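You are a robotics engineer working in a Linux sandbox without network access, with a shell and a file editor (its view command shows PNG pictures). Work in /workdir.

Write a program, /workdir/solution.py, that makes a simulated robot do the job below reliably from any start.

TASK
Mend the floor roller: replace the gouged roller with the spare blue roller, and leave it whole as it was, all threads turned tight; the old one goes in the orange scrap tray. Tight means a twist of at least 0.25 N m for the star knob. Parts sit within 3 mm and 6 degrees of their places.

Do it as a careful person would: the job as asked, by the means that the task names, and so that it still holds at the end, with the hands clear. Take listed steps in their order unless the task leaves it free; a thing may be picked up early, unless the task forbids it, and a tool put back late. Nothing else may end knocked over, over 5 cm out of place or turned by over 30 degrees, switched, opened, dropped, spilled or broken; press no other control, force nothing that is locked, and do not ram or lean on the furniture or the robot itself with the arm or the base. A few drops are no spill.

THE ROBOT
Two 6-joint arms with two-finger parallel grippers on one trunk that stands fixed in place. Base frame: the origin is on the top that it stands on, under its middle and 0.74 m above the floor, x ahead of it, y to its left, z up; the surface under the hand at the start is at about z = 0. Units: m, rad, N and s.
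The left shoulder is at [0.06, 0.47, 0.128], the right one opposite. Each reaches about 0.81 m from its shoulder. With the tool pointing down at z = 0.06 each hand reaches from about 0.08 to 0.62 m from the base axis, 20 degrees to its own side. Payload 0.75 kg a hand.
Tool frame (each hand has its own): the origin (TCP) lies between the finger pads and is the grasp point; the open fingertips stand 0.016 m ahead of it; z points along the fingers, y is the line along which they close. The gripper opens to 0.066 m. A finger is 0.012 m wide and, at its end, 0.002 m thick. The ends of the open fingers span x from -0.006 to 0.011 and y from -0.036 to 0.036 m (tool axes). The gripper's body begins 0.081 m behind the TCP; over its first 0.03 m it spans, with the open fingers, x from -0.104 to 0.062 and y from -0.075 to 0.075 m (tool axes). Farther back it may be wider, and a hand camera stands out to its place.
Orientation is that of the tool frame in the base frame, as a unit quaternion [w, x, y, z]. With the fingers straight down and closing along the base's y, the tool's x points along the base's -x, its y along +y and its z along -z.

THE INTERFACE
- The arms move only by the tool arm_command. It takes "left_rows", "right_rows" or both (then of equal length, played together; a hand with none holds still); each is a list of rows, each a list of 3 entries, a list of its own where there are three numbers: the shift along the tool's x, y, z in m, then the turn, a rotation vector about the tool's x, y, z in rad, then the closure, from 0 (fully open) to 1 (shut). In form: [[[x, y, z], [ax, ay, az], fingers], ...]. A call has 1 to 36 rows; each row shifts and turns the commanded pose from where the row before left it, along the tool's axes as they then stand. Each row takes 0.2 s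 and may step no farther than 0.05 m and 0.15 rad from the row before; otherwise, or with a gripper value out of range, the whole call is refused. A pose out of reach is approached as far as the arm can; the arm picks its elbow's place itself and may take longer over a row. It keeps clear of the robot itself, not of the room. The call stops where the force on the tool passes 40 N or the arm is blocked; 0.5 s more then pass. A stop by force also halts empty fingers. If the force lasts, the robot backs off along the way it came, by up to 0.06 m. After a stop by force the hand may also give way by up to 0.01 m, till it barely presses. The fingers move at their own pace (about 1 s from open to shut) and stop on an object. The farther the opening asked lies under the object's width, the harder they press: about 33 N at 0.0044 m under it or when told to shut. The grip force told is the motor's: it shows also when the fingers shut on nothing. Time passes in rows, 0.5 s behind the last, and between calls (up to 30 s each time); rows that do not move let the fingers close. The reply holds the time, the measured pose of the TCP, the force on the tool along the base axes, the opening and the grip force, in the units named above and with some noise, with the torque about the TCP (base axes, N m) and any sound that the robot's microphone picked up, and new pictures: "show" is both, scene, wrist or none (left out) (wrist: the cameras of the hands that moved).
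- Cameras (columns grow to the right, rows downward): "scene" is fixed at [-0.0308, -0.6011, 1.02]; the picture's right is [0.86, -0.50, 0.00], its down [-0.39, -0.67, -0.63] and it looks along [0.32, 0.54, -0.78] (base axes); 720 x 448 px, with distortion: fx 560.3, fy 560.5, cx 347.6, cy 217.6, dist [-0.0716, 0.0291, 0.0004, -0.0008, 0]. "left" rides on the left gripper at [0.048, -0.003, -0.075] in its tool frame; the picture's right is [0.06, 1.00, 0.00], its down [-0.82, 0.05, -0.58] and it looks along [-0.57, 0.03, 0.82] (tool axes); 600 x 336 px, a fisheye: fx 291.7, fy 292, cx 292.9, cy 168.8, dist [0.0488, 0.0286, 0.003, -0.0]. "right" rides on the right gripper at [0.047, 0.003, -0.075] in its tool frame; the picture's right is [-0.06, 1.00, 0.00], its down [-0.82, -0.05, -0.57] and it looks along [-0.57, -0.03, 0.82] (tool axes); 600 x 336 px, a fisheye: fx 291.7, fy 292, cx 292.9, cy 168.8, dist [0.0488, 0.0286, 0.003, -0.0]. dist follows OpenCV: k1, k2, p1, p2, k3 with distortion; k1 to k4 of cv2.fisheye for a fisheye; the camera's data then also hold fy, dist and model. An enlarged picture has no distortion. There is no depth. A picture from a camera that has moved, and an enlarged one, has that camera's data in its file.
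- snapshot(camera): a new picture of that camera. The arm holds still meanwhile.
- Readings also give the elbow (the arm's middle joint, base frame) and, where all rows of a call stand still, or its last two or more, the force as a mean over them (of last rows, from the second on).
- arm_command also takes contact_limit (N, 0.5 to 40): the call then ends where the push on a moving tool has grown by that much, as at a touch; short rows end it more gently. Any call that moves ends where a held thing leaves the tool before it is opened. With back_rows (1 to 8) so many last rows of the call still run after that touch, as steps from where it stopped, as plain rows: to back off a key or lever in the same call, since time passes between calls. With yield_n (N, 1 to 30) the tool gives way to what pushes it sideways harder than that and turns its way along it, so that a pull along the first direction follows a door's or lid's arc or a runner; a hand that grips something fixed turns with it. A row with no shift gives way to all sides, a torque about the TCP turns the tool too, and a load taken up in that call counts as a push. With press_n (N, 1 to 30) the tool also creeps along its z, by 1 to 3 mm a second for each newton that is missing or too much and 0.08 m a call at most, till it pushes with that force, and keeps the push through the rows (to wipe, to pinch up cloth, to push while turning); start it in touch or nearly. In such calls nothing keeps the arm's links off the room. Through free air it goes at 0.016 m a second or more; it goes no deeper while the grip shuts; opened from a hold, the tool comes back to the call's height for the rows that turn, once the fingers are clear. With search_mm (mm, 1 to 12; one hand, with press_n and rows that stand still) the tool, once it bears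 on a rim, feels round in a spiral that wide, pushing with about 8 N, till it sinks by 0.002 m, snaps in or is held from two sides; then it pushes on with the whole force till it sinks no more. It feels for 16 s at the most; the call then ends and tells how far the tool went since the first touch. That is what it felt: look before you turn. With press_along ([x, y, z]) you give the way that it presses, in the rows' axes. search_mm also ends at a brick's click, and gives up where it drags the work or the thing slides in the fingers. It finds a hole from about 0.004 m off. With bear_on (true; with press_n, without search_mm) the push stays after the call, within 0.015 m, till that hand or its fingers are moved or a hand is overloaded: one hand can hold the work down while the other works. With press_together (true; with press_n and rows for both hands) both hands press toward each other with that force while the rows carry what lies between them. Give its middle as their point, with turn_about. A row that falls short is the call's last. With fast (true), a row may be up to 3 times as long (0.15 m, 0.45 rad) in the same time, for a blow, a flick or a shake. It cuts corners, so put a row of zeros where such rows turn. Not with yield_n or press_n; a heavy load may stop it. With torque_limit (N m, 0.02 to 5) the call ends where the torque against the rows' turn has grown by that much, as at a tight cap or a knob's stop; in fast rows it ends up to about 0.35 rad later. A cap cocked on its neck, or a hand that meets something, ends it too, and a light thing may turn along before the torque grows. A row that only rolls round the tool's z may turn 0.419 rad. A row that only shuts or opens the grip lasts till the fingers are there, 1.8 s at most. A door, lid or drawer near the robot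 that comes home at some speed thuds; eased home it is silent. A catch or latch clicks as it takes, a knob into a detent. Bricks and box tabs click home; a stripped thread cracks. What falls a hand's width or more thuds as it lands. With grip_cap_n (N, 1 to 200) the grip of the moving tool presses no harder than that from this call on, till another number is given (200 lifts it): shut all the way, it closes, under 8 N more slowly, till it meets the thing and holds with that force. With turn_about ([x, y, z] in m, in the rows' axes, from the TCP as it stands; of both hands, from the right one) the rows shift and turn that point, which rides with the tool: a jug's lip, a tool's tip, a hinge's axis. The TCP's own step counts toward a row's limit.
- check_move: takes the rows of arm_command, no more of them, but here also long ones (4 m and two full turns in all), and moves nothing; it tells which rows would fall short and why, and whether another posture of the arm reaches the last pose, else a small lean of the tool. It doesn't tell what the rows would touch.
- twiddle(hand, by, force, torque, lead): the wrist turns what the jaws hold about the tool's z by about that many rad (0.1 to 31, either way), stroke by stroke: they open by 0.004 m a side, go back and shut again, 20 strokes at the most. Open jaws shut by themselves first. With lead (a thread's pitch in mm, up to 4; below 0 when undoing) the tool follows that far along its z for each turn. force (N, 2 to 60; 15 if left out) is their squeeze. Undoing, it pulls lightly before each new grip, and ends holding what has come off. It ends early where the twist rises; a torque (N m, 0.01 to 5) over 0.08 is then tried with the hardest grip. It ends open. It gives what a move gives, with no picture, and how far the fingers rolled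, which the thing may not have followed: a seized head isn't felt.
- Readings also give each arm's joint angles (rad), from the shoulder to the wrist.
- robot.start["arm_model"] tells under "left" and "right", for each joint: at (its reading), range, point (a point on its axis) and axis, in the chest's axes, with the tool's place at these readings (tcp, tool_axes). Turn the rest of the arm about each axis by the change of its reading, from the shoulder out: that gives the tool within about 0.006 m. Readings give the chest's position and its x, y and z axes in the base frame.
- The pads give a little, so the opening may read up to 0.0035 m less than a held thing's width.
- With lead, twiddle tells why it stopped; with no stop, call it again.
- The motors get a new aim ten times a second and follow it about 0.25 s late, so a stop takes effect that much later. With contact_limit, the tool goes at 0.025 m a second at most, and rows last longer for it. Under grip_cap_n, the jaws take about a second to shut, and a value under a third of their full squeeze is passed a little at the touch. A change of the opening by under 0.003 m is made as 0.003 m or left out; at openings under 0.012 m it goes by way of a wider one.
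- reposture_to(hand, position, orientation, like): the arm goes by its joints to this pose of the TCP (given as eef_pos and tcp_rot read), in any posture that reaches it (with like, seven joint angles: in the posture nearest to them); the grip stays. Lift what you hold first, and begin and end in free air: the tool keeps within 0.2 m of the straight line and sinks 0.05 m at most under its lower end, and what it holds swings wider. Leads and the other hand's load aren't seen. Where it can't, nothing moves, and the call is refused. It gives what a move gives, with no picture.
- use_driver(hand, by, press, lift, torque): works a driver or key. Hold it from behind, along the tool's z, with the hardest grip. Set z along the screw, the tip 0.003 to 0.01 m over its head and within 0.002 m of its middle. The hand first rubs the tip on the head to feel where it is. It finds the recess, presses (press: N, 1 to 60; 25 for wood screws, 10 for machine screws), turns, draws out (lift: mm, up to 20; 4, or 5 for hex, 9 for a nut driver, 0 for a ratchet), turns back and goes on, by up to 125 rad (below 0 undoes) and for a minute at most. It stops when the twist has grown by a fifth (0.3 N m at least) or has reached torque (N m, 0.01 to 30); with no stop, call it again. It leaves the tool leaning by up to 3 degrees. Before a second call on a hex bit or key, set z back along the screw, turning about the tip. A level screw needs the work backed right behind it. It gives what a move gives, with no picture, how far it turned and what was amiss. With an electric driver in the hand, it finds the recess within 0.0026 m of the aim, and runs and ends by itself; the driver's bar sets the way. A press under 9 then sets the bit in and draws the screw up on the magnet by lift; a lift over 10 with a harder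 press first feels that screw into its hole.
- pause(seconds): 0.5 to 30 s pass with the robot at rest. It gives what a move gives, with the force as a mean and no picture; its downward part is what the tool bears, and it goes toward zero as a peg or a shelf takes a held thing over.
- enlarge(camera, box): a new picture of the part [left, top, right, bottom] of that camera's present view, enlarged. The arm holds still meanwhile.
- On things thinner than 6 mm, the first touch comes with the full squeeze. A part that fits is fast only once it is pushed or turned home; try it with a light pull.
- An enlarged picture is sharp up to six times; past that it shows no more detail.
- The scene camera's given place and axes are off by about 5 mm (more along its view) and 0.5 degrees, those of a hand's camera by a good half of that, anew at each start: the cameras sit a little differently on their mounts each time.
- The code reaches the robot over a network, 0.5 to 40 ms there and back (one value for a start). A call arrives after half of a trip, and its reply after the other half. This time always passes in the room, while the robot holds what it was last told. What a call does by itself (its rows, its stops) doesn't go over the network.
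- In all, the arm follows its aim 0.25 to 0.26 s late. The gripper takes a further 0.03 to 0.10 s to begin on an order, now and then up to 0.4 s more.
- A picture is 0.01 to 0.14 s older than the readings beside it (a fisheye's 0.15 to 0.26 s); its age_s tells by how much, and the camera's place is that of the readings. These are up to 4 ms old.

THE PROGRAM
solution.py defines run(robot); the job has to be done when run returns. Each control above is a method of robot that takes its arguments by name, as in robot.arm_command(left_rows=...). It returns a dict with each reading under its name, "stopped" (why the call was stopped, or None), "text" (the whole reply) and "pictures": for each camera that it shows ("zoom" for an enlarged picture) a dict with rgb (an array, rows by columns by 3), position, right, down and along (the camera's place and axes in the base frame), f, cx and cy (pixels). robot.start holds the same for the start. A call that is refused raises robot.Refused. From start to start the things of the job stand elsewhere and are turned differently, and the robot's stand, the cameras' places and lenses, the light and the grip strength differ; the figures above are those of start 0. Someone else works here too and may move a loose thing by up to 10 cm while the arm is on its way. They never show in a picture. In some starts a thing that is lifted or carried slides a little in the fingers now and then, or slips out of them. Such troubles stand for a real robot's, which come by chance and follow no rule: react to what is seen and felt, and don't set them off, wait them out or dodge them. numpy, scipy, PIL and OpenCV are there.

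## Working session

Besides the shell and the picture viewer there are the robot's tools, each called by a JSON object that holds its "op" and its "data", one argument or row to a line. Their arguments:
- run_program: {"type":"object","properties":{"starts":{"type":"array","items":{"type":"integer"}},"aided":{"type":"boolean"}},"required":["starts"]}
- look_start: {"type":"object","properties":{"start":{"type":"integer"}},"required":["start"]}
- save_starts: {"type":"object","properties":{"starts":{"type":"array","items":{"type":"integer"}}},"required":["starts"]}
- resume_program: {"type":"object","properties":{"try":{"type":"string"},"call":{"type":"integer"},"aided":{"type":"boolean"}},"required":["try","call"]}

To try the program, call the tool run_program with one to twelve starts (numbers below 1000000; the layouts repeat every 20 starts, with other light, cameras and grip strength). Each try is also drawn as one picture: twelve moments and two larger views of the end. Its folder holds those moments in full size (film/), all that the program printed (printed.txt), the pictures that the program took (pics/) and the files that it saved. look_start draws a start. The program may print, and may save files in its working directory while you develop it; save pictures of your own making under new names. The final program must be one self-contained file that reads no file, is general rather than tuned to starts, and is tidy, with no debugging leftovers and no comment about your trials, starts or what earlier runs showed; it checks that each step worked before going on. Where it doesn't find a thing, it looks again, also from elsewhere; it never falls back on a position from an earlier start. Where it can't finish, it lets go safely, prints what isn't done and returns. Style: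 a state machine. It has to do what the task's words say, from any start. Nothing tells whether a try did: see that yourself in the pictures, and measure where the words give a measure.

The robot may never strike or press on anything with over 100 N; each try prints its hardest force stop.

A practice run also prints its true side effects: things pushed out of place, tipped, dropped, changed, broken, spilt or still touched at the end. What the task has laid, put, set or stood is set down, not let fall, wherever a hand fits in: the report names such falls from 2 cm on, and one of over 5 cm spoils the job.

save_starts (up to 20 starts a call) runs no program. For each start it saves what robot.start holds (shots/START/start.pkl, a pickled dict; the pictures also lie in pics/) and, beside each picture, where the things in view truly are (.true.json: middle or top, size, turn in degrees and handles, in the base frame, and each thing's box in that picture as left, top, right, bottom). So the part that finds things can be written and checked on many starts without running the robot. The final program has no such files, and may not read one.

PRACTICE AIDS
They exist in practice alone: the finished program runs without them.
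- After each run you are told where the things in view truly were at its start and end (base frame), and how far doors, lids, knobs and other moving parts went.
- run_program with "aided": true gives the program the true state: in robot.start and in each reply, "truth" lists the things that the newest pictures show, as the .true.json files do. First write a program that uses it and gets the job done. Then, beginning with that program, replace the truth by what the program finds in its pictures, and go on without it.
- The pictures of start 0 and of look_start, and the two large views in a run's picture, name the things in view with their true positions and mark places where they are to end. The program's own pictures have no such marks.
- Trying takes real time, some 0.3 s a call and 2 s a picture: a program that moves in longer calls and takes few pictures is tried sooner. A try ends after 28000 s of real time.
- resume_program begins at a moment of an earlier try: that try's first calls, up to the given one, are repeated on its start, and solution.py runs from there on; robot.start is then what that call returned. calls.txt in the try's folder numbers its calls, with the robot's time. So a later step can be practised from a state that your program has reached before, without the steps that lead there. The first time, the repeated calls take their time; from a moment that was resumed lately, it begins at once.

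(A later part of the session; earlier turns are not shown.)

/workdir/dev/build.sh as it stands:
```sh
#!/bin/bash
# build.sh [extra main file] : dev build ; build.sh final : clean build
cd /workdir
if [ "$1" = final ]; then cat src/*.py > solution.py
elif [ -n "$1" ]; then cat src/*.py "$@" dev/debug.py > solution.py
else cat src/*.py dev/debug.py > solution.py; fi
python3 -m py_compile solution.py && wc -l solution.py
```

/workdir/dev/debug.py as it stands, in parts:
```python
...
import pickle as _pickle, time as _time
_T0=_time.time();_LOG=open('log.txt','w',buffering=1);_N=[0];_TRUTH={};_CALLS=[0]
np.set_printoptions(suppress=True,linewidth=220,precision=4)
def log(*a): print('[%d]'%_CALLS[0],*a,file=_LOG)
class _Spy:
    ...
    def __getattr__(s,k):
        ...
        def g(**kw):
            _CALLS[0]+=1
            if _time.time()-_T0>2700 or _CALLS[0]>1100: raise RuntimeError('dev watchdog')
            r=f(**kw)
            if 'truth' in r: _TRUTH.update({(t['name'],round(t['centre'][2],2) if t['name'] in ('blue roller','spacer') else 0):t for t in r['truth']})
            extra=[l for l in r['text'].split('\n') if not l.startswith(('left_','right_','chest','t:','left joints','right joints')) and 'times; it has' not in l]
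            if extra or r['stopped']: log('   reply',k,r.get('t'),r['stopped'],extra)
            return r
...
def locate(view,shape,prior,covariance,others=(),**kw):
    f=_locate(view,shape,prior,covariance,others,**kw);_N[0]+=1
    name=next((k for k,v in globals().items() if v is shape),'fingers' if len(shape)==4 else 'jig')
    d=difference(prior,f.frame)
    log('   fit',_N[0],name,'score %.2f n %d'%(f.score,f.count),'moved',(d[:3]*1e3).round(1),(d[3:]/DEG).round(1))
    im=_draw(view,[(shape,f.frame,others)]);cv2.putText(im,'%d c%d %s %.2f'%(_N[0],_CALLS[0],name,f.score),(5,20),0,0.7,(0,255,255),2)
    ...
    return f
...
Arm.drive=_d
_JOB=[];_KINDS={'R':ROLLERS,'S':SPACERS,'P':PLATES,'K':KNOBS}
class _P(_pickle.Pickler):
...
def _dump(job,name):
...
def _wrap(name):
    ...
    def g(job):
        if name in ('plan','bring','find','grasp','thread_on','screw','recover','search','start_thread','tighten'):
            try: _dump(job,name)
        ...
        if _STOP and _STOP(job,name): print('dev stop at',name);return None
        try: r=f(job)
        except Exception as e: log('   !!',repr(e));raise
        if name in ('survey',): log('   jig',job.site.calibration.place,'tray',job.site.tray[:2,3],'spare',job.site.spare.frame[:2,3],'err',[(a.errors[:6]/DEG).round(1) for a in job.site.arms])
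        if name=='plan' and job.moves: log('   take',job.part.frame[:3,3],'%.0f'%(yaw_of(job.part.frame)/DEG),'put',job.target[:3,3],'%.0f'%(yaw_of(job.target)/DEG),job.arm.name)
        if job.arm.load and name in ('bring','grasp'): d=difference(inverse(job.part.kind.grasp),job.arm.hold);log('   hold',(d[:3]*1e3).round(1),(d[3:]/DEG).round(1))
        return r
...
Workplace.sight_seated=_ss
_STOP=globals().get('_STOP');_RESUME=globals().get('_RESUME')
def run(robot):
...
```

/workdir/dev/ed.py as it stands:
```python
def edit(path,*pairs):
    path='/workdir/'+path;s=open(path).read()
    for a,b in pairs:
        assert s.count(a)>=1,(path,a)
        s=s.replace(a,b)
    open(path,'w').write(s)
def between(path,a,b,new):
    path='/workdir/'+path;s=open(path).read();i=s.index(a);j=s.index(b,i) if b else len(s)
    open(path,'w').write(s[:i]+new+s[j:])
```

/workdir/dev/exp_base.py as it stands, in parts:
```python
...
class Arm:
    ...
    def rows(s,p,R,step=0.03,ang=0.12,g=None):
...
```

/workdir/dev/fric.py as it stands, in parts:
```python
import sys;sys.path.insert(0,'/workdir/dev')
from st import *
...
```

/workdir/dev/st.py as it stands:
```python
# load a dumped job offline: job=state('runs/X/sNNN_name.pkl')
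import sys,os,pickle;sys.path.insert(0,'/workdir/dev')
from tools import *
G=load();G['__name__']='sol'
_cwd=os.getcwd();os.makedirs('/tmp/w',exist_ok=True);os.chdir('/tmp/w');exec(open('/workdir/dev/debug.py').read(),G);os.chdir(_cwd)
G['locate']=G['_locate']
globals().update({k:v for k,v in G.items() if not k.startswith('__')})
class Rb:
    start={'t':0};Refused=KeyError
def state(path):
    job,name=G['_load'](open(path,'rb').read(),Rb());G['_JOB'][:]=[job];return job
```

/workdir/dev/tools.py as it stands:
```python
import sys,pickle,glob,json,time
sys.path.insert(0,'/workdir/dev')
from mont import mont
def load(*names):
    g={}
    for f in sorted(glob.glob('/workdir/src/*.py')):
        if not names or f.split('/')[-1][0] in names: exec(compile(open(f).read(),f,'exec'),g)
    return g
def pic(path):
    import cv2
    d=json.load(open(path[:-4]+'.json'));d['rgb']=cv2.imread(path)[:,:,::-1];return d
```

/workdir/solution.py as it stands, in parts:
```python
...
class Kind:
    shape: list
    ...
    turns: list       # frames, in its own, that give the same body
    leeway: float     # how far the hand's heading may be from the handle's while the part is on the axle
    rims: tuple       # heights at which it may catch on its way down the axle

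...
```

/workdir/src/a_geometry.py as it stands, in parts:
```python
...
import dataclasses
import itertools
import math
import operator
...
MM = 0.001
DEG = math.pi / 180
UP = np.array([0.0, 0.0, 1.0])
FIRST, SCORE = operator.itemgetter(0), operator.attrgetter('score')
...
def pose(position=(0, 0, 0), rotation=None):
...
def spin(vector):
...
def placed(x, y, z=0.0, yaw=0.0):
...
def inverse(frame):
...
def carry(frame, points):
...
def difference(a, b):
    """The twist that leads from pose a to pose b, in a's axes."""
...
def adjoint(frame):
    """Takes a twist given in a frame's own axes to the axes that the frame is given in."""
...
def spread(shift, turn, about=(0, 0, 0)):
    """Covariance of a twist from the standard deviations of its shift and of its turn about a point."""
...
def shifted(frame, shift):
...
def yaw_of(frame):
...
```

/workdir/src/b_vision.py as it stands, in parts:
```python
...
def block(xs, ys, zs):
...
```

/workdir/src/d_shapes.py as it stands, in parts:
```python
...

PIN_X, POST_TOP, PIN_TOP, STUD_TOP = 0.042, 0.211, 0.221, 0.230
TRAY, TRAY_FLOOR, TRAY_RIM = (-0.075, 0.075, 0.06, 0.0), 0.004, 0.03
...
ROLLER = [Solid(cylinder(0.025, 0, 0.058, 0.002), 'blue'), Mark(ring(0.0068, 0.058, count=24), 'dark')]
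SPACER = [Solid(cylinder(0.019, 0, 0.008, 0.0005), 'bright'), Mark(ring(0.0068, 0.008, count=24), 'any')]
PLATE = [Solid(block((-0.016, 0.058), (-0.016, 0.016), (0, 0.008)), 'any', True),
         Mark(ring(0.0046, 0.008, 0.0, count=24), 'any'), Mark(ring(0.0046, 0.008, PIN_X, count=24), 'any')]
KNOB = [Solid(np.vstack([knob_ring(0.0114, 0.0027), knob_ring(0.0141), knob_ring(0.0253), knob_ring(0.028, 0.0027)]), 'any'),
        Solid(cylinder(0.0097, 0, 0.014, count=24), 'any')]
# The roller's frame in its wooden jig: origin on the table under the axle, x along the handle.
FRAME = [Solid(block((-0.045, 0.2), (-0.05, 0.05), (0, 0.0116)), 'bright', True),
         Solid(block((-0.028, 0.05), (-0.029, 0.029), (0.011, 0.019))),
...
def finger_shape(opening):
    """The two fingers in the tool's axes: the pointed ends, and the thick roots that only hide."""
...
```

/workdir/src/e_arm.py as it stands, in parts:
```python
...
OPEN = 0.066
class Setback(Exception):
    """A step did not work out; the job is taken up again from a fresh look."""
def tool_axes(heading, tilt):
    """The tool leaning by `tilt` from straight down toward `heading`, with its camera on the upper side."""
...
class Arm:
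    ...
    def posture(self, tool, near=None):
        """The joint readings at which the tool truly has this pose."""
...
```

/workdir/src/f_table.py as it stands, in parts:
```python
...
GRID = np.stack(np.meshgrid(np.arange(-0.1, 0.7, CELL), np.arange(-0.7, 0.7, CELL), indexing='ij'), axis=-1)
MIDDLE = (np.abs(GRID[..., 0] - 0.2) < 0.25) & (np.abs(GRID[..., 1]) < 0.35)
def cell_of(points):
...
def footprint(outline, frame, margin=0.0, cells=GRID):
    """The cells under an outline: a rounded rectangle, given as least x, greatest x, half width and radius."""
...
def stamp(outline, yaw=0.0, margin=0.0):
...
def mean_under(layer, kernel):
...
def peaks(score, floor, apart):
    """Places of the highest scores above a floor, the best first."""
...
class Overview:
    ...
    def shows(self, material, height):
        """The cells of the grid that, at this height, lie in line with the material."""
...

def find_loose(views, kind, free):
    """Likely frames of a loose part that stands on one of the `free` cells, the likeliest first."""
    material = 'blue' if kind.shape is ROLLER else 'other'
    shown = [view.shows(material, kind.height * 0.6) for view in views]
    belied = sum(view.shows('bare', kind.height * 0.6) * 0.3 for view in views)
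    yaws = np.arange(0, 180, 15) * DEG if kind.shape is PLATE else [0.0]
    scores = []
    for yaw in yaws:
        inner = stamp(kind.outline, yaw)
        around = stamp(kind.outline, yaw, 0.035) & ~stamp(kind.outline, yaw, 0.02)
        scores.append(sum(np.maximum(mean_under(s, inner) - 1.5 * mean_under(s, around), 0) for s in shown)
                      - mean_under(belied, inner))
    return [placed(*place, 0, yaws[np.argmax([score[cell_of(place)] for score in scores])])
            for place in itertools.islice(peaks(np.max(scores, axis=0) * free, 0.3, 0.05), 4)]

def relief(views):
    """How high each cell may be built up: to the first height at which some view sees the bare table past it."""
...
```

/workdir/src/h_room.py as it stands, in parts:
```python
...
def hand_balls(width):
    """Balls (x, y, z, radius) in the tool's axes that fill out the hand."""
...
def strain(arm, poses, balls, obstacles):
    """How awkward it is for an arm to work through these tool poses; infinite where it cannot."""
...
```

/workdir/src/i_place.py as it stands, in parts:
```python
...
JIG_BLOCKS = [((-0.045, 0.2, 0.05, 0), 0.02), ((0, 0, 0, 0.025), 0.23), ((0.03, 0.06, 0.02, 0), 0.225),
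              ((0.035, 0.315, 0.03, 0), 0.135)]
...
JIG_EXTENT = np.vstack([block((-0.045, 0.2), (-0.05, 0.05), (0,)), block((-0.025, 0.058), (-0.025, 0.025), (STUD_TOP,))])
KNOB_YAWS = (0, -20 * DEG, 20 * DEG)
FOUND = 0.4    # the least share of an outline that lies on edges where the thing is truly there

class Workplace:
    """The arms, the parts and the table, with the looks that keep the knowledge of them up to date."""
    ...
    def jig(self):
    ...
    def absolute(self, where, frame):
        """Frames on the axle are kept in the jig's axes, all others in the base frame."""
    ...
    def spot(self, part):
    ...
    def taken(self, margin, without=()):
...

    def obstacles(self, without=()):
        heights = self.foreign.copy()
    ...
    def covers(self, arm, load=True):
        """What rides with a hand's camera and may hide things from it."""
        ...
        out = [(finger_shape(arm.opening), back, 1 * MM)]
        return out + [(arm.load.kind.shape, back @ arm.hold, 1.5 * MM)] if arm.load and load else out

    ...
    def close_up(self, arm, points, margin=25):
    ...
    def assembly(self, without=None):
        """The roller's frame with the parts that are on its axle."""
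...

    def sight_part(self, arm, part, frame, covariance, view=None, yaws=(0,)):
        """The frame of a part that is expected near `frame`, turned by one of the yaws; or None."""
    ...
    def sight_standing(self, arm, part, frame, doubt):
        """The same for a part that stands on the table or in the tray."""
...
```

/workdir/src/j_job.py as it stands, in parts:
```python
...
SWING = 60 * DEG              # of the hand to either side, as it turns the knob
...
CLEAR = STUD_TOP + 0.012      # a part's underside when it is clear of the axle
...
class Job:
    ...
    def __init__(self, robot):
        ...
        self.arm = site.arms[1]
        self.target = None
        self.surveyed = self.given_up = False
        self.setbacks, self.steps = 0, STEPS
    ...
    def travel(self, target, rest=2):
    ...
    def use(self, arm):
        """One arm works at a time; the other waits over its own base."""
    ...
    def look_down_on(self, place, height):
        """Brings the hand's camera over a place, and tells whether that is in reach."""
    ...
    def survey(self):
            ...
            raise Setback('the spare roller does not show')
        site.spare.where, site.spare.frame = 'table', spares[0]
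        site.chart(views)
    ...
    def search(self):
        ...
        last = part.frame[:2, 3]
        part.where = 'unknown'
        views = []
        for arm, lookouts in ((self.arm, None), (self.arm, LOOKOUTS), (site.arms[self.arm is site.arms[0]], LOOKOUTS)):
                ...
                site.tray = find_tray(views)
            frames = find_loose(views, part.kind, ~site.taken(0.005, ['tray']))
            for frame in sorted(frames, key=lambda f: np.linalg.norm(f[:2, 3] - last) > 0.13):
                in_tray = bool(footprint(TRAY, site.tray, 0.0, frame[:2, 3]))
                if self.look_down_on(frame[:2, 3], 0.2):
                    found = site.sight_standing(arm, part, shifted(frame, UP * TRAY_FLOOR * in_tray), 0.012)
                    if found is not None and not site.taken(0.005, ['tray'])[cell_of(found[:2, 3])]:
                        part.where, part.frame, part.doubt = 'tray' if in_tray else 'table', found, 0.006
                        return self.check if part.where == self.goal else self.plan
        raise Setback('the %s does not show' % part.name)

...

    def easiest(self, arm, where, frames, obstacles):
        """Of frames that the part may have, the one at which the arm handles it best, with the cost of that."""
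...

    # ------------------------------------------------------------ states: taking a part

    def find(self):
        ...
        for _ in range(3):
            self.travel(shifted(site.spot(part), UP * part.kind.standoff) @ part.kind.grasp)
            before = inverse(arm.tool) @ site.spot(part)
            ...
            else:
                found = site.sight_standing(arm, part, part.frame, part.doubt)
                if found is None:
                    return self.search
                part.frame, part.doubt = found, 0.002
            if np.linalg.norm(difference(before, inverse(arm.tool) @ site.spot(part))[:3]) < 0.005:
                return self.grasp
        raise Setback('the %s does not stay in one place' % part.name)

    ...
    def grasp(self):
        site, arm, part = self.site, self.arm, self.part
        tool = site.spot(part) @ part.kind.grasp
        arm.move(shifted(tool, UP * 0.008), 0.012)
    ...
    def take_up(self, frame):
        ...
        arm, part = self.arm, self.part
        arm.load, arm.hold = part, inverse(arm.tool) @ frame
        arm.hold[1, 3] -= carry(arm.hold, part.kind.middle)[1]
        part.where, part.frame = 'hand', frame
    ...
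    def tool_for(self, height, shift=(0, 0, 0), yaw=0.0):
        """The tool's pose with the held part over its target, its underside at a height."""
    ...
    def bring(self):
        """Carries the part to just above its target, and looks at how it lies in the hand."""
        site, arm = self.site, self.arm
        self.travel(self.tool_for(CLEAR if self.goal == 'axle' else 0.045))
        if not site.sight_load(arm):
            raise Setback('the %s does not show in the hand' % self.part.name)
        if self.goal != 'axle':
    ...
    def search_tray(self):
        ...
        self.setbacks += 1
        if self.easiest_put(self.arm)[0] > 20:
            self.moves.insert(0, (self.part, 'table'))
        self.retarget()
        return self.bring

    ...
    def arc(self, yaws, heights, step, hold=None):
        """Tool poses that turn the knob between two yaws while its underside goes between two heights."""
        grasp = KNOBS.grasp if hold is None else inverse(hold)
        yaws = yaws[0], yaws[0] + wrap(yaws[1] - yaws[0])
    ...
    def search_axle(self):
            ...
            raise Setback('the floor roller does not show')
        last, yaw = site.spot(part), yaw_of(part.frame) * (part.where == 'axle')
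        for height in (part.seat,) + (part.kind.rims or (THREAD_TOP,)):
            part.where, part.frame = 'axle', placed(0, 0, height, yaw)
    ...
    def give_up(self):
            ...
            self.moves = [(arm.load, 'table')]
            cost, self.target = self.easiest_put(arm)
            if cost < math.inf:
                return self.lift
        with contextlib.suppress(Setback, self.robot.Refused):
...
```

```bash
cd /workdir && cat > src/g_parts.py <<'EOF'


# ---------------------------------------------------------------- the loose parts

def grasp_pose(heading, tilt, tool_point, part_point):
    """The tool's pose in a part's frame, with a point of the tool on a point of the part."""
    return pose(part_point, tool_axes(heading * DEG, tilt * DEG)) @ pose(-np.asarray(tool_point, float))


def turns(count):
    return [placed(0, 0, 0, 2 * math.pi * k / count) for k in range(count)]


@dataclasses.dataclass(eq=False)
class Kind:
    """A sort of part as it lies one way; its frame is level, on what bears it."""
    shape: list
    height: float
    outline: tuple        # seen from above, as `footprint` takes it
    width: float          # between the fingers
    opening: float        # of the fingers on their way to it
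    standoff: float       # the hand's height over its grasp while it looks at it
    grasps: list          # poses of the tool to take it by
    turns: list           # frames, in its own, that give the same body
    leeway: float = 0.0   # how far the hand's heading may be from the handle's while the part is on the axle
    rims: tuple = ()      # heights at which it may catch on its way down the axle
    tipped: float = 0.0   # the angle by which it has fallen over
    then: 'Kind' = None   # how one that has fallen over is put down next

    @property
    def middle(self):
        return np.array([(self.outline[0] + self.outline[1]) / 2, 0, self.height / 2])

    @property
    def radius(self):
        return math.hypot((self.outline[1] - self.outline[0]) / 2 + self.outline[3], self.outline[2])

    @functools.cached_property
    def corners(self):
        return np.vstack([solid.corners for solid in self.shape])

    @functools.cached_property
    def lie(self):
        """The pose of the shape in the frame."""
        turned = pose(rotation=spin((0, self.tipped * DEG, 0)))
        x, _, z = carry(turned, self.corners).T
        return shifted(turned, (-(x.min() + x.max()) / 2, 0, -z.min())) if self.tipped else turned

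    @property
    def righted(self):
        """The kind as which it is put down, with that kind's frame in this one's."""
        then = self.then or self
        return then, self.lie @ inverse(then.lie)


def fallen(then, tipped, count, pinch, depth):
    """A part that has fallen over. The hand takes it leaning one way, and sets it down leaning the other way."""
    kind = dataclasses.replace(then, tipped=tipped, then=then, turns=turns(count), standoff=0.06,
                               opening=min(then.width + 0.016, OPEN))
    x, y, z = carry(kind.lie, kind.corners).max(axis=0)
    kind.outline, kind.height = (-x, x, y, 0), z
    half = (tipped - then.tipped) / 2
    kind.grasps = [grasp_pose(heading, tilt - 8, (0.0035, 0, depth), carry(kind.lie, (0, 0, pinch)))
                   for heading, tilt in ((0, -half), (180, half))]
    return kind


KNOB_GRASP = grasp_pose(180, -15, (0, 0, 0), (0, 0, 0.0225))
ROLLERS = Kind(ROLLER, 0.058, (0, 0, 0, 0.025), 0.05, OPEN, 0.07,
               [grasp_pose(0, 50, (0.003, 0, 0.008), (0, 0, 0.045))], turns(36), 31 * DEG, (STUD_TOP, POST_TOP))
SPACERS = Kind(SPACER, 0.008, (0, 0, 0, 0.019), 0.038, 0.046, 0.045,
               [grasp_pose(180, -20, (0.0055, 0, 0.016), (0, 0, 0.0023))], turns(36), 21 * DEG, (STUD_TOP, POST_TOP))
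PLATES = Kind(PLATE, 0.008, (-0.016, 0.058, 0.016, 0), 0.032, 0.046, 0.055,
              [grasp_pose(0, 30, (-0.0011, 0, 0.016), (0.02, 0, 0.0015))],
              [np.eye(4), placed(PIN_X, 0, 0, math.pi)], 5 * DEG, (STUD_TOP, PIN_TOP))
KNOBS = Kind(KNOB, 0.028, (0, 0, 0, 0.02), 0.038, 0.05, 0.045, [KNOB_GRASP], turns(6), math.pi)
KNOBS_ON_EDGE = fallen(KNOBS, 90, 1, 0.021, 0.01)
KINDS = [ROLLERS, fallen(ROLLERS, 90, 2, 0.043, 0.008), SPACERS, fallen(SPACERS, 90, 2, 0.007, 0.013), PLATES,
         KNOBS, fallen(KNOBS, 54, 1, 0.021, 0.01), KNOBS_ON_EDGE, fallen(KNOBS_ON_EDGE, 180, 12, 0.019, 0.013)]


@dataclasses.dataclass(eq=False)
class Part:
    name: str
    kind: Kind
    seat: float                 # the height of its underside on the axle
    where: str = 'axle'         # or 'table', 'tray', 'hand', 'unknown'
    frame: np.ndarray = None    # on the axle in the jig's axes, else in the base frame
    doubt: float = 0.012        # how far it may be from that frame
    handler: Arm = None         # the arm that put it there

    @property
    def kinds(self):
        """The ways it can lie, the upright one first."""
        return [kind for kind in KINDS if kind.shape is self.kind.shape]
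EOF
cat > /tmp/e.py <<'EOF'
import sys;sys.path.insert(0,'/workdir/dev')
from ed import *
edit('src/a_geometry.py',("import itertools\n","import functools\nimport itertools\n"))
edit('src/i_place.py',("back @ arm.hold, 1.5 * MM)]","back @ arm.hold @ arm.load.kind.lie, 1.5 * MM)]"),
("KNOB_YAWS = (0, -20 * DEG, 20 * DEG)\n",""),
("""    def obstacles(self, without=()):""","""    def ground(self, place):
        \"\"\"What bears a thing at a place, and at what height.\"\"\"
        if footprint(TRAY, self.tray, 0.0, place):
            return 'tray', TRAY_FLOOR
        return 'table', BOARD_TOP * footprint(JIG_BLOCKS[0][0], self.jig, 0.0, place)

    def obstacles(self, without=()):"""))
edit('src/d_shapes.py',("PIN_X, POST_TOP, PIN_TOP, STUD_TOP = 0.042, 0.211, 0.221, 0.230","PIN_X, BOARD_TOP, POST_TOP, PIN_TOP, STUD_TOP = 0.042, 0.0116, 0.211, 0.221, 0.230"),("(0, 0.0116))","(0, BOARD_TOP))"))
between('src/i_place.py','    def sight_part(',None,'''    def picture_of(self, arm, kind, frame, doubt):
        return self.close_up(arm, np.vstack([shift + carry(frame @ kind.lie, kind.corners)
                                             for shift in block((-2, 2), (-2, 2), (0,)) * doubt]))

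    def fit_part(self, arm, view, part, kind, frame, covariance):
        """The score and the frame of the best fit of a part that is expected to lie as `kind`, near `frame`."""
        back, own = inverse(arm.camera), adjoint(inverse(kind.lie))
        others = self.covers(arm, part is not arm.load) + [(self.assembly(part), back @ self.jig, -0.3 * MM)]
        rolls, slack = ((0, -20, 20), 7 * DEG) if part is self.knob else ((0,), 1e-4)
        prior, covariance = back @ frame @ kind.lie, own @ covariance @ own.T + spread(0, (0, 0, slack))
        fit = max((locate(view, kind.shape, prior @ placed(0, 0, 0, roll * DEG), covariance, others) for roll in rolls), key=SCORE)
        unroll = placed(0, 0, 0, -yaw_of(inverse(prior) @ fit.frame) * (kind.tipped > 0 or part is arm.load is self.knob))
        return fit.score, arm.camera @ fit.frame @ unroll @ inverse(kind.lie)

    def fit_resting(self, arm, view, part, kind, frame, doubt):
        """The same for a part that rests on the table or in the tray."""
        yaw = min(3 * DEG + 15 * doubt, 12 * DEG) * (kind is PLATES or kind.tipped > 0)
        lean = 2 * DEG if kind.tipped else 0.7 * DEG
        score, found = self.fit_part(arm, view, part, kind, frame, spread([doubt, doubt, 0.5 * MM + 0.3 * doubt], [lean, lean, yaw]))
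        return score, placed(*found[:3, 3], yaw_of(found))

    def sight_resting(self, arm, part):
        """Renews the frame of a part on the table or in the tray, and tells whether it is there."""
        view = self.picture_of(arm, part.kind, part.frame, part.doubt)
        score, frame = self.fit_resting(arm, view, part, part.kind, part.frame, part.doubt)
        if score > FOUND:
            part.frame, part.doubt = frame, 0.002
        return score > FOUND

    def sight_stray(self, arm, part, place):
        """Tells whether a lost part is near a place, lying any way, and notes how."""
        middle = placed(*place, self.ground(place)[1])
        view = self.picture_of(arm, part.kinds[0], middle, 0.018)
        fits = []
        for kind in part.kinds:
            count = 1 if len(kind.turns) > 2 else 12
            for turn in turns(count)[:math.ceil(count / len(kind.turns))]:
                frame = middle @ turn @ pose(-kind.middle * [1, 1, 0])
                fits.append((*self.fit_resting(arm, view, part, kind, frame, 0.01), kind))
        fits = [(*self.fit_resting(arm, view, part, kind, frame, 0.003), kind)
                for _, frame, kind in sorted(fits, key=FIRST)[-4:]]
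        score, frame, kind = max(fits, key=FIRST)
        place = carry(frame, kind.middle)[:2]
        if score < FOUND or any(other.where in ('table', 'tray') and footprint(other.kind.outline, other.frame, 0.005, place)
                                for other in self.parts):
            return False
        part.where, part.kind, part.frame, part.doubt = self.ground(place)[0], kind, frame, 0.006
        return True

    def sight_seated(self, arm, part, view=None):
        """The frame in the jig's axes of a part on the axle, or None."""
        frame, lifted = self.jig @ part.frame, 2 * MM if part is self.knob else 1 * MM
        score, found = self.fit_part(arm, view or self.picture_of(arm, part.kind, frame, 1 * MM), part, part.kind, frame,
                                     spread([1 * MM, 1 * MM, lifted], [DEG, DEG, 0.5 * DEG]))
        return inverse(self.jig) @ found if score > FOUND else None

    def sight_load(self, arm):
        """Renews how the part in the hand lies between the fingers, and tells whether it shows there."""
        kind, frame = arm.load.kind, arm.tool @ arm.hold
        pinch = carry(inverse(arm.hold), (0, 0, 0.012))
        score, found = self.fit_part(arm, self.picture_of(arm, kind, frame, 3 * MM), arm.load, kind, frame,
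                                     spread([3 * MM, 0.7 * MM, 3 * MM], [0.7 * DEG, 4 * DEG, DEG * (kind is PLATES)], pinch))
        if score > FOUND:
            arm.hold = inverse(arm.tool) @ found
        return score > FOUND
''')
between('src/f_table.py','def find_loose(','def relief(','''def find_loose(views, kind, free):
    """Likely places, on the `free` cells, of the middle of a loose part; the likeliest first."""
    material, size = 'blue' if kind.shape is ROLLER else 'other', min(kind.radius, 0.025)
    inner, around = stamp((0, 0, 0, size)), stamp((0, 0, 0, 0.06)) & ~stamp((0, 0, 0, 0.045))
    score = 0
    for view in views:
        shown = view.shows(material, kind.height * 0.6)
        score += np.maximum(mean_under(shown, inner) - 1.5 * mean_under(shown, around), 0)
        score -= 0.3 * mean_under(view.shows('bare', kind.height * 0.6), inner)
    return list(itertools.islice(peaks(score * free, 0.3, 0.05), 4))


''')
edit('src/j_job.py',("KNOBS.grasp","KNOB_GRASP"),
("site.spare.where, site.spare.frame = 'table', spares[0]","site.spare.where, site.spare.frame = 'table', placed(*spares[0])"),
("        self.target = None\n","        self.grip = self.target = None    # the tool's pose in the part's frame, and the frame that the part is to get\n"),
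("""            frames = find_loose(views, part.kind, ~site.taken(0.005, ['tray']))
            for frame in sorted(frames, key=lambda f: np.linalg.norm(f[:2, 3] - last) > 0.13):
                in_tray = bool(footprint(TRAY, site.tray, 0.0, frame[:2, 3]))
                if self.look_down_on(frame[:2, 3], 0.2):
                    found = site.sight_standing(arm, part, shifted(frame, UP * TRAY_FLOOR * in_tray), 0.012)
                    if found is not None and not site.taken(0.005, ['tray'])[cell_of(found[:2, 3])]:
                        part.where, part.frame, part.doubt = 'tray' if in_tray else 'table', found, 0.006
                        return self.check if part.where == self.goal else self.plan
""","""            for place in find_loose(views, part.kind, ~site.taken(0.005, ['tray'])):
                if self.look_down_on(place, 0.2) and site.sight_stray(arm, part, place):
                    return self.check if part.where == self.goal else self.plan
"""),
("        part.where = 'unknown'\n        views = []","        part.where, part.kind = 'unknown', part.kinds[0]\n        views = []"),
("""            self.travel(shifted(site.spot(part), UP * part.kind.standoff) @ part.kind.grasp)""","""            self.travel(shifted(site.spot(part), UP * part.kind.standoff) @ self.grip)"""),
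("""            else:
                found = site.sight_standing(arm, part, part.frame, part.doubt)
                if found is None:
                    return self.search
                part.frame, part.doubt = found, 0.002
""","""            elif not site.sight_resting(arm, part):
                return self.search
"""),
("tool = site.spot(part) @ part.kind.grasp","tool = site.spot(part) @ self.grip"),
("""        arm.load, arm.hold = part, inverse(arm.tool) @ frame
""","""        part.kind, righting = part.kind.righted
        arm.load, arm.hold = part, inverse(arm.tool) @ frame @ righting
"""),
("""        else:
            found = site.sight_standing(arm, part, part.frame, part.doubt)
            if found is None:
                return self.search
            part.frame = found
        self.moves.pop(0)
""","""        elif not site.sight_resting(arm, part):
            return self.search
        elif part.kind.tipped and self.goal == 'table':
            return self.plan
        self.moves.pop(0)
"""),
("if self.easiest_put(self.arm)[0] > 20:","if self.retarget() > 20:"),
("""            self.moves.insert(0, (self.part, 'table'))
        self.retarget()
        return self.bring""","""            self.moves.insert(0, (self.part, 'table'))
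            self.retarget()
        return self.bring"""),
("""            cost, self.target = self.easiest_put(arm)
            if cost < math.inf:
                return self.lift""","""            if self.retarget() < math.inf:
                return self.lift"""),
("""        site, arm = self.site, self.arm
        self.travel(self.tool_for(CLEAR if""","""        site, arm = self.site, self.arm
        if self.target is None:
            raise Setback('there is no place in reach for the %s' % self.part.name)
        self.travel(self.tool_for(CLEAR if"""),
("        last, yaw = site.spot(part), yaw_of(part.frame) * (part.where == 'axle')\n","        last, yaw, part.kind = site.spot(part), yaw_of(part.frame) * (part.where == 'axle'), part.kinds[0]\n"),
)
between('src/j_job.py','    def easiest(self','    # ------------------------------------------------------------ states: taking','''    def easiest(self, arm, kind, grip, where, frames, obstacles, near):
        """Of frames that the part may have, the one at which the arm handles it best: its cost, it, and the posture.
        Postures close to `near` are liked, as they make the carrying short."""
        best = math.inf, None, None
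        steps = [np.eye(4), placed(0, 0, kind.standoff)]
        if where == 'axle':
            steps += [placed(0, 0, CLEAR - self.part.seat, yaw) for yaw in ((-SWING, SWING) if kind is KNOBS else (0,))]
        for frame in frames:
            if where != 'axle' or abs(yaw_of(frame)) <= kind.leeway:
                poses = [self.site.absolute(where, frame) @ step @ grip for step in steps]
                cost = strain(arm, poses, hand_balls(kind.opening), obstacles)
                if cost < best[0]:
                    q = arm.posture(poses[0])
                    cost += 0.03 * np.mean([arm.posture(tool)[5] ** 2 for tool in poses])
                    cost += 0 if near is None else 0.06 * np.sum((q - near) ** 2)
                    best = min(best, (cost, frame, q), key=FIRST)
        return best

    def easiest_take(self, arm, grip, near=None):
        part = self.part
        obstacles = self.site.obstacles([part, part.where])
        frames = [part.frame @ turn for turn in part.kind.turns]
        as_it_was = self.easiest(arm, part.kind, grip, part.where, frames[:1], obstacles, near)
        if part is self.site.plate and as_it_was[0] < 20:
            return as_it_was
        return self.easiest(arm, part.kind, grip, part.where, frames, obstacles, near)

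    def easiest_put(self, arm, kind, grip, near):
        site, part = self.site, self.part
        obstacles = site.obstacles([part, self.goal])
        if self.goal != 'table':
            middle = placed(0, 0, part.seat) if self.goal == 'axle' else shifted(site.tray, UP * TRAY_FLOOR)
            return self.easiest(arm, kind, grip, self.goal, [middle @ turn for turn in turns(36)], obstacles, near)
        margin = obstacles.away[..., 0] - kind.radius
        free = MIDDLE & (GRID[..., 0] > 0.03) & (margin > 0.03) & (mean_under(site.bare, stamp((0, 0, 0, 0.05))) > 0.97)
        free &= np.linalg.norm(GRID - arm.chain.shoulder[:2], axis=-1) > 0.25
        costs = np.linalg.norm(GRID - site.jig[:2, 3], axis=-1) / 0.25 + (np.maximum(0.08 - margin, 0) / 0.04) ** 2
        costs += np.maximum(0.05 - arm.chain.side * (GRID[..., 1] - site.jig[1, 3]), 0) / 0.1
        if site.spare.where == 'table' and part is not site.spare:
            costs += (np.maximum(0.17 - np.linalg.norm(GRID - site.spare.frame[:2, 3], axis=-1), 0) / 0.06) ** 2
        best = math.inf, None, None
        for place in itertools.islice(peaks(-costs - 100 * ~free, -50, 0.025), 60):
            if costs[cell_of(place)] < best[0]:
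                frames = [placed(*place) @ turn @ pose(-kind.middle * [1, 1, 0]) for turn in turns(12)]
                cost, frame, q = self.easiest(arm, kind, grip, 'table', frames, obstacles, near)
                best = min(best, (cost + costs[cell_of(place)], frame, q), key=FIRST)
        return best

    def retarget(self):
        """Chooses anew how the part in the hand is put down, and gives the cost of that."""
        cost, self.target, _ = self.easiest_put(self.arm, self.part.kind, inverse(self.arm.hold), self.arm.q)
        return cost

    def plan(self):
        """Chooses the arm for the next move, and how it takes the part and puts it down."""
        part, best = self.part, (math.inf,)
        if part.kind.tipped and self.goal == 'axle':
            self.moves.insert(0, (part, 'table'))
        kind, righting = part.kind.righted
        for arm, grip in itertools.product(self.site.arms, part.kind.grasps):
            take, _, near = self.easiest_take(arm, grip)
            if take < best[0]:
                put, target, near = self.easiest_put(arm, kind, inverse(righting) @ grip, near)
                take, frame, _ = self.easiest_take(arm, grip, near)
                best = min(best, (take + put + 0.7 * (arm is not self.arm), arm, frame, grip, target), key=FIRST)
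        if best[0] == math.inf:
            raise Setback('no arm can move the %s' % part.name)
        _, arm, part.frame, self.grip, self.target = best
        if part.handler is not arm:
            part.doubt = max(part.doubt, 0.008)
        self.use(arm)
        return self.find

''')
edit('dev/debug.py',("_KINDS={'R':ROLLERS,'S':SPACERS,'P':PLATES,'K':KNOBS}","_KINDS={'R':ROLLERS,'S':SPACERS,'P':PLATES,'K':KNOBS,**{'k%d'%i:k for i,k in enumerate(KINDS) if k.tipped}}"),
("d=difference(inverse(job.part.kind.grasp),job.arm.hold)","d=difference(inverse(job.part.kind.grasps[0]),job.arm.hold)"),
("'%.0f'%(yaw_of(job.target)/DEG),job.arm.name)","'%.0f'%(yaw_of(job.target)/DEG),job.arm.name,'tipped',job.part.kind.tipped)"))
EOF
python3 /tmp/e.py; grep -n "\.grasp\b\|sight_standing\|sight_part" src/*.py; sed -n '/def recover/,/def search_axle/p' src/j_job.py
```

```text
src/j_job.py:252:                return self.grasp
    def recover(self):
        """After a setback: goes on with a part that is still in the hand, or else frees the hand and looks anew."""
        site, arm, part = self.site, self.arm, self.part
        if not self.surveyed:
            return self.survey
        if arm.load and self.holding(part.kind):
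            if self.goal == 'axle' and self.setbacks % 3 == 0:
                self.moves.insert(0, (part, 'table'))
            elif self.goal == 'table' and self.target is not None:
                site.bare &= ~footprint(part.kind.outline, self.target)
            self.retarget()
            return self.lift
        if arm.load:
            part.where, part.frame, arm.load = 'unknown', arm.tool @ arm.hold, None
        arm.follow([arm.q, part.kind.opening] + climb(arm, arm.tool, arm.tool[2, 3] + 0.04), free=False)
        near_jig = np.linalg.norm(site.spot(part)[:2, 3] - site.jig[:2, 3]) < 0.05
        return self.search_axle if near_jig else self.search if part.where == 'unknown' else self.plan

    def search_axle(self):
```

```bash
cd /workdir && python3 - <<'EOF'
import sys;sys.path.insert(0,'/workdir/dev')
from ed import *
edit('dev/debug.py',("""            r=f(**kw)
""","""            cut=None
            if k=='arm_command' and _INJECT:
                key=next(x for x in kw if x.endswith('_rows'));rows=kw[key];cut=int(_INJECT.pop()*(len(rows)-3))
                kw[key]=rows[:cut]+[[a,b,max(0,1-(_JOB[0].arm.opening+0.012)/OPEN)] for a,b,c in rows[cut:cut+4]]
            r=f(**kw)
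            if cut is not None: r=dict(r);r['stopped']='injected drop at row %d of %d'%(cut,len(rows))
            if 'truth' in r and _JOB and _JOB[0].moves and _JOB[0].part.where=='unknown':
                n={'side plate':'side plate bar','outer roller':'blue roller','spacer':'nylon spacer','spare roller':'spare blue roller'}.get(_JOB[0].part.name,_JOB[0].part.name)
                for t in r['truth']:
                    if t['name']==n and not 0.045<t['centre'][2]<0.085: log('   TRUTH',{a:b for a,b in t.items() if a not in ('box','handles')})
"""),("_CALLS=[0]\n","_CALLS=[0];_INJECT=[]\n"),
("""        try: r=f(job)
""","""        if name=='bring' and _DROP and _DROP(job): _INJECT.append(_RNG.random())
        try: r=f(job)
"""),
("_STOP=globals()","_DROP=globals().get('_DROP');_RNG=np.random.default_rng();_STOP=globals()"),
("if name in ('plan',","if name in ('check','search_axle','plan',"),
("2700","_LIMIT"),("_CALLS[0]>1100","_CALLS[0]>1500"),("_T0=_time.time();","_LIMIT=3000;_T0=_time.time();"),
("_STOP=globals()","""_stray=Workplace.sight_stray
def _st(site,arm,part,place):
    _dump(_JOB[0],'stray');_QUIET.append(1)
    try: r=_stray(site,arm,part,place)
    finally: _QUIET.pop()
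    log('   stray at',place,r,*([part.frame[:3,3],'%.0f'%(yaw_of(part.frame)/DEG),'tipped',part.kind.tipped] if r else []));return r
Workplace.sight_stray=_st
_STOP=globals()"""),
("    name=next((k for k,v in globals()","    if _QUIET and covariance[0,0]+covariance[1,1]+covariance[2,2]>1e-4: return f\n    name=next((k for k,v in globals()"),
("_INJECT=[]\n","_INJECT=[];_QUIET=[]\n"))
s=open('/workdir/dev/debug.py').read()
s=s.replace("_DROP=globals().get('_DROP');_RNG=np.random.default_rng();_stray=","_DROP=globals().get('_DROP');_RNG=np.random.default_rng()\n_stray=")
open('/workdir/dev/debug.py','w').write(s)
EOF
cat > dev/drop.py <<'EOF'
_STOP=lambda job,name: job.setbacks>4 or name=='start_thread'
_DONE=[]
def _DROP(job):
    key=(job.part.name,job.goal,len(job.moves))
    if key in _DONE or job.given_up: return False
    _DONE.append(key)
    return _RNG.random()<(0.8 if job.part is job.site.knob else 0.45) and len(job.moves) not in [k[2] for k in _DONE[:-1]]
EOF
dev/build.sh dev/drop.py; tail -32 dev/debug.py | head -16 | cut -c1-150
cat > /tmp/a.py <<'EOF'
import sys;sys.path.insert(0,'/workdir/dev')
from st import *
for k in KINDS:
    then,rt=k.righted
    out=[]
    for g in k.grasps:
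        for G_ in (g,inverse(rt)@g):
            tips=carry(G_,np.vstack([s.corners for s in finger_shape(k.opening)]))[:,2].min();body=carry(G_,block((-.104,.062),(-.075,.075),(-.081,)))[:,2].min()
            out.append('%.1f/%.0f/%.0f'%(tips*1e3,body*1e3,math.degrees(math.acos(-G_[2,2]))))
    print(k.width,k.tipped,np.round(k.outline,4),round(k.height,4),out)
import time
for p in sorted(glob.glob('/workdir/runs/018_start94/s*_plan.pkl')):
    job=state(p);job.use=lambda a:setattr(job,'arm',a);t=time.time();job.plan()
    print(job.part.name,job.goal,job.arm.name,'%.0f %.0f'%(yaw_of(job.part.frame)/DEG,yaw_of(job.target)/DEG),job.target[:2,3],'%.1fs'%(time.time()-t))
EOF
python3 /tmp/a.py
```

```text
2078 solution.py
        if name in ('survey',): log('   jig',job.site.calibration.place,'tray',job.site.tray[:2,3],'spare',job.site.spare.frame[:2,3],'err',[(a.errors
        if name=='plan' and job.moves: log('   take',job.part.frame[:3,3],'%.0f'%(yaw_of(job.part.frame)/DEG),'put',job.target[:3,3],'%.0f'%(yaw_of(jo
        if job.arm.load and name in ('bring','grasp'): d=difference(inverse(job.part.kind.grasps[0]),job.arm.hold);log('   hold',(d[:3]*1e3).round(1),
        return r
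    g.__name__=name;setattr(Job,name,g)
for _n in 'begin survey search plan find grasp lift bring set_down thread_on release check unscrew start_thread screw tighten recover finish give_up s
    if hasattr(Job,_n): _wrap(_n)
_seated=Workplace.sight_seated
def _ss(site,arm,part,*a,**k):
    r=_seated(site,arm,part,*a,**k)
    if r is not None: log('   seated',part.name,(r[:3,3]*1e3).round(1),'tilt',(r[:2,2]/DEG).round(1),'yaw %.0f'%(yaw_of(r)/DEG))
    return r
Workplace.sight_seated=_ss
_DROP=globals().get('_DROP');_RNG=np.random.default_rng()
_stray=Workplace.sight_stray
def _st(site,arm,part,place):
0.05 0.0 [0.    0.    0.    0.025] 0.058 ['36.7/20/50', '36.7/20/50']
0.05 90 [-0.029  0.029  0.025  0.   ] 0.05 ['16.1/32/53', '33.8/49/37', '15.8/31/37', '34.1/50/53']
0.038 0.0 [0.    0.    0.    0.019] 0.008 ['1.2/74/20', '1.2/74/20']
0.038 90 [-0.004  0.004  0.019  0.   ] 0.038 ['13.1/29/53', '1.8/17/37', '13.8/29/37', '1.1/17/53']
0.032 0.0 [-0.016  0.058  0.016  0.   ] 0.008 ['1.5/34/30', '1.5/34/30']
0.038 0.0 [0.   0.   0.   0.02] 0.028 ['4.8/85/15', '4.8/85/15']
0.038 54 [-0.0193  0.0193  0.0182  0.    ] 0.0389 ['12.4/61/35', '13.8/72/19', '13.1/71/19', '13.2/62/35']
0.038 90 [-0.014   0.014   0.0182  0.    ] 0.04 ['12.3/28/53', '13.4/29/37', '12.4/28/37', '13.3/29/53']
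0.038 180 [-0.02    0.02    0.0182  0.    ] 0.028 ['3.1/19/53', '14.8/30/37', '3.8/19/37', '14.1/30/53']
star knob table left -60 -60 [0.25  0.245] 0.3s
side plate table left 0 30 [0.0718 0.1695] 0.2s
outer roller table left 10 30 [0.295 0.345] 0.4s
spacer table left -20 -30 [0.16 0.24] 0.2s
gouged roller tray right 30 -48 [ 0.357 -0.169] 0.2s
gouged roller tray right 30 -48 [ 0.357 -0.169] 0.2s
spare roller axle right 0 30 [0. 0.] 0.2s
spacer axle left -40 -20 [0. 0.] 0.2s
outer roller axle left 30 10 [0. 0.] 0.2s
side plate axle left 120 0 [0. 0.] 0.2s
star knob axle left -59 -70 [0. 0.] 0.2s
```

```bash
cd /workdir && cat dev/drop.py && wc -l src/*.py
```

```text
_STOP=lambda job,name: job.setbacks>4 or name=='start_thread'
_DONE=[]
def _DROP(job):
    key=(job.part.name,job.goal,len(job.moves))
    if key in _DONE or job.given_up: return False
    _DONE.append(key)
    return _RNG.random()<(0.8 if job.part is job.site.knob else 0.45) and len(job.moves) not in [k[2] for k in _DONE[:-1]]
   92 src/a_geometry.py
  293 src/b_vision.py
   69 src/c_kinematics.py
   56 src/d_shapes.py
  284 src/e_arm.py
  122 src/f_table.py
   95 src/g_parts.py
  108 src/h_room.py
  227 src/i_place.py
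  571 src/j_job.py
 1917 total
```

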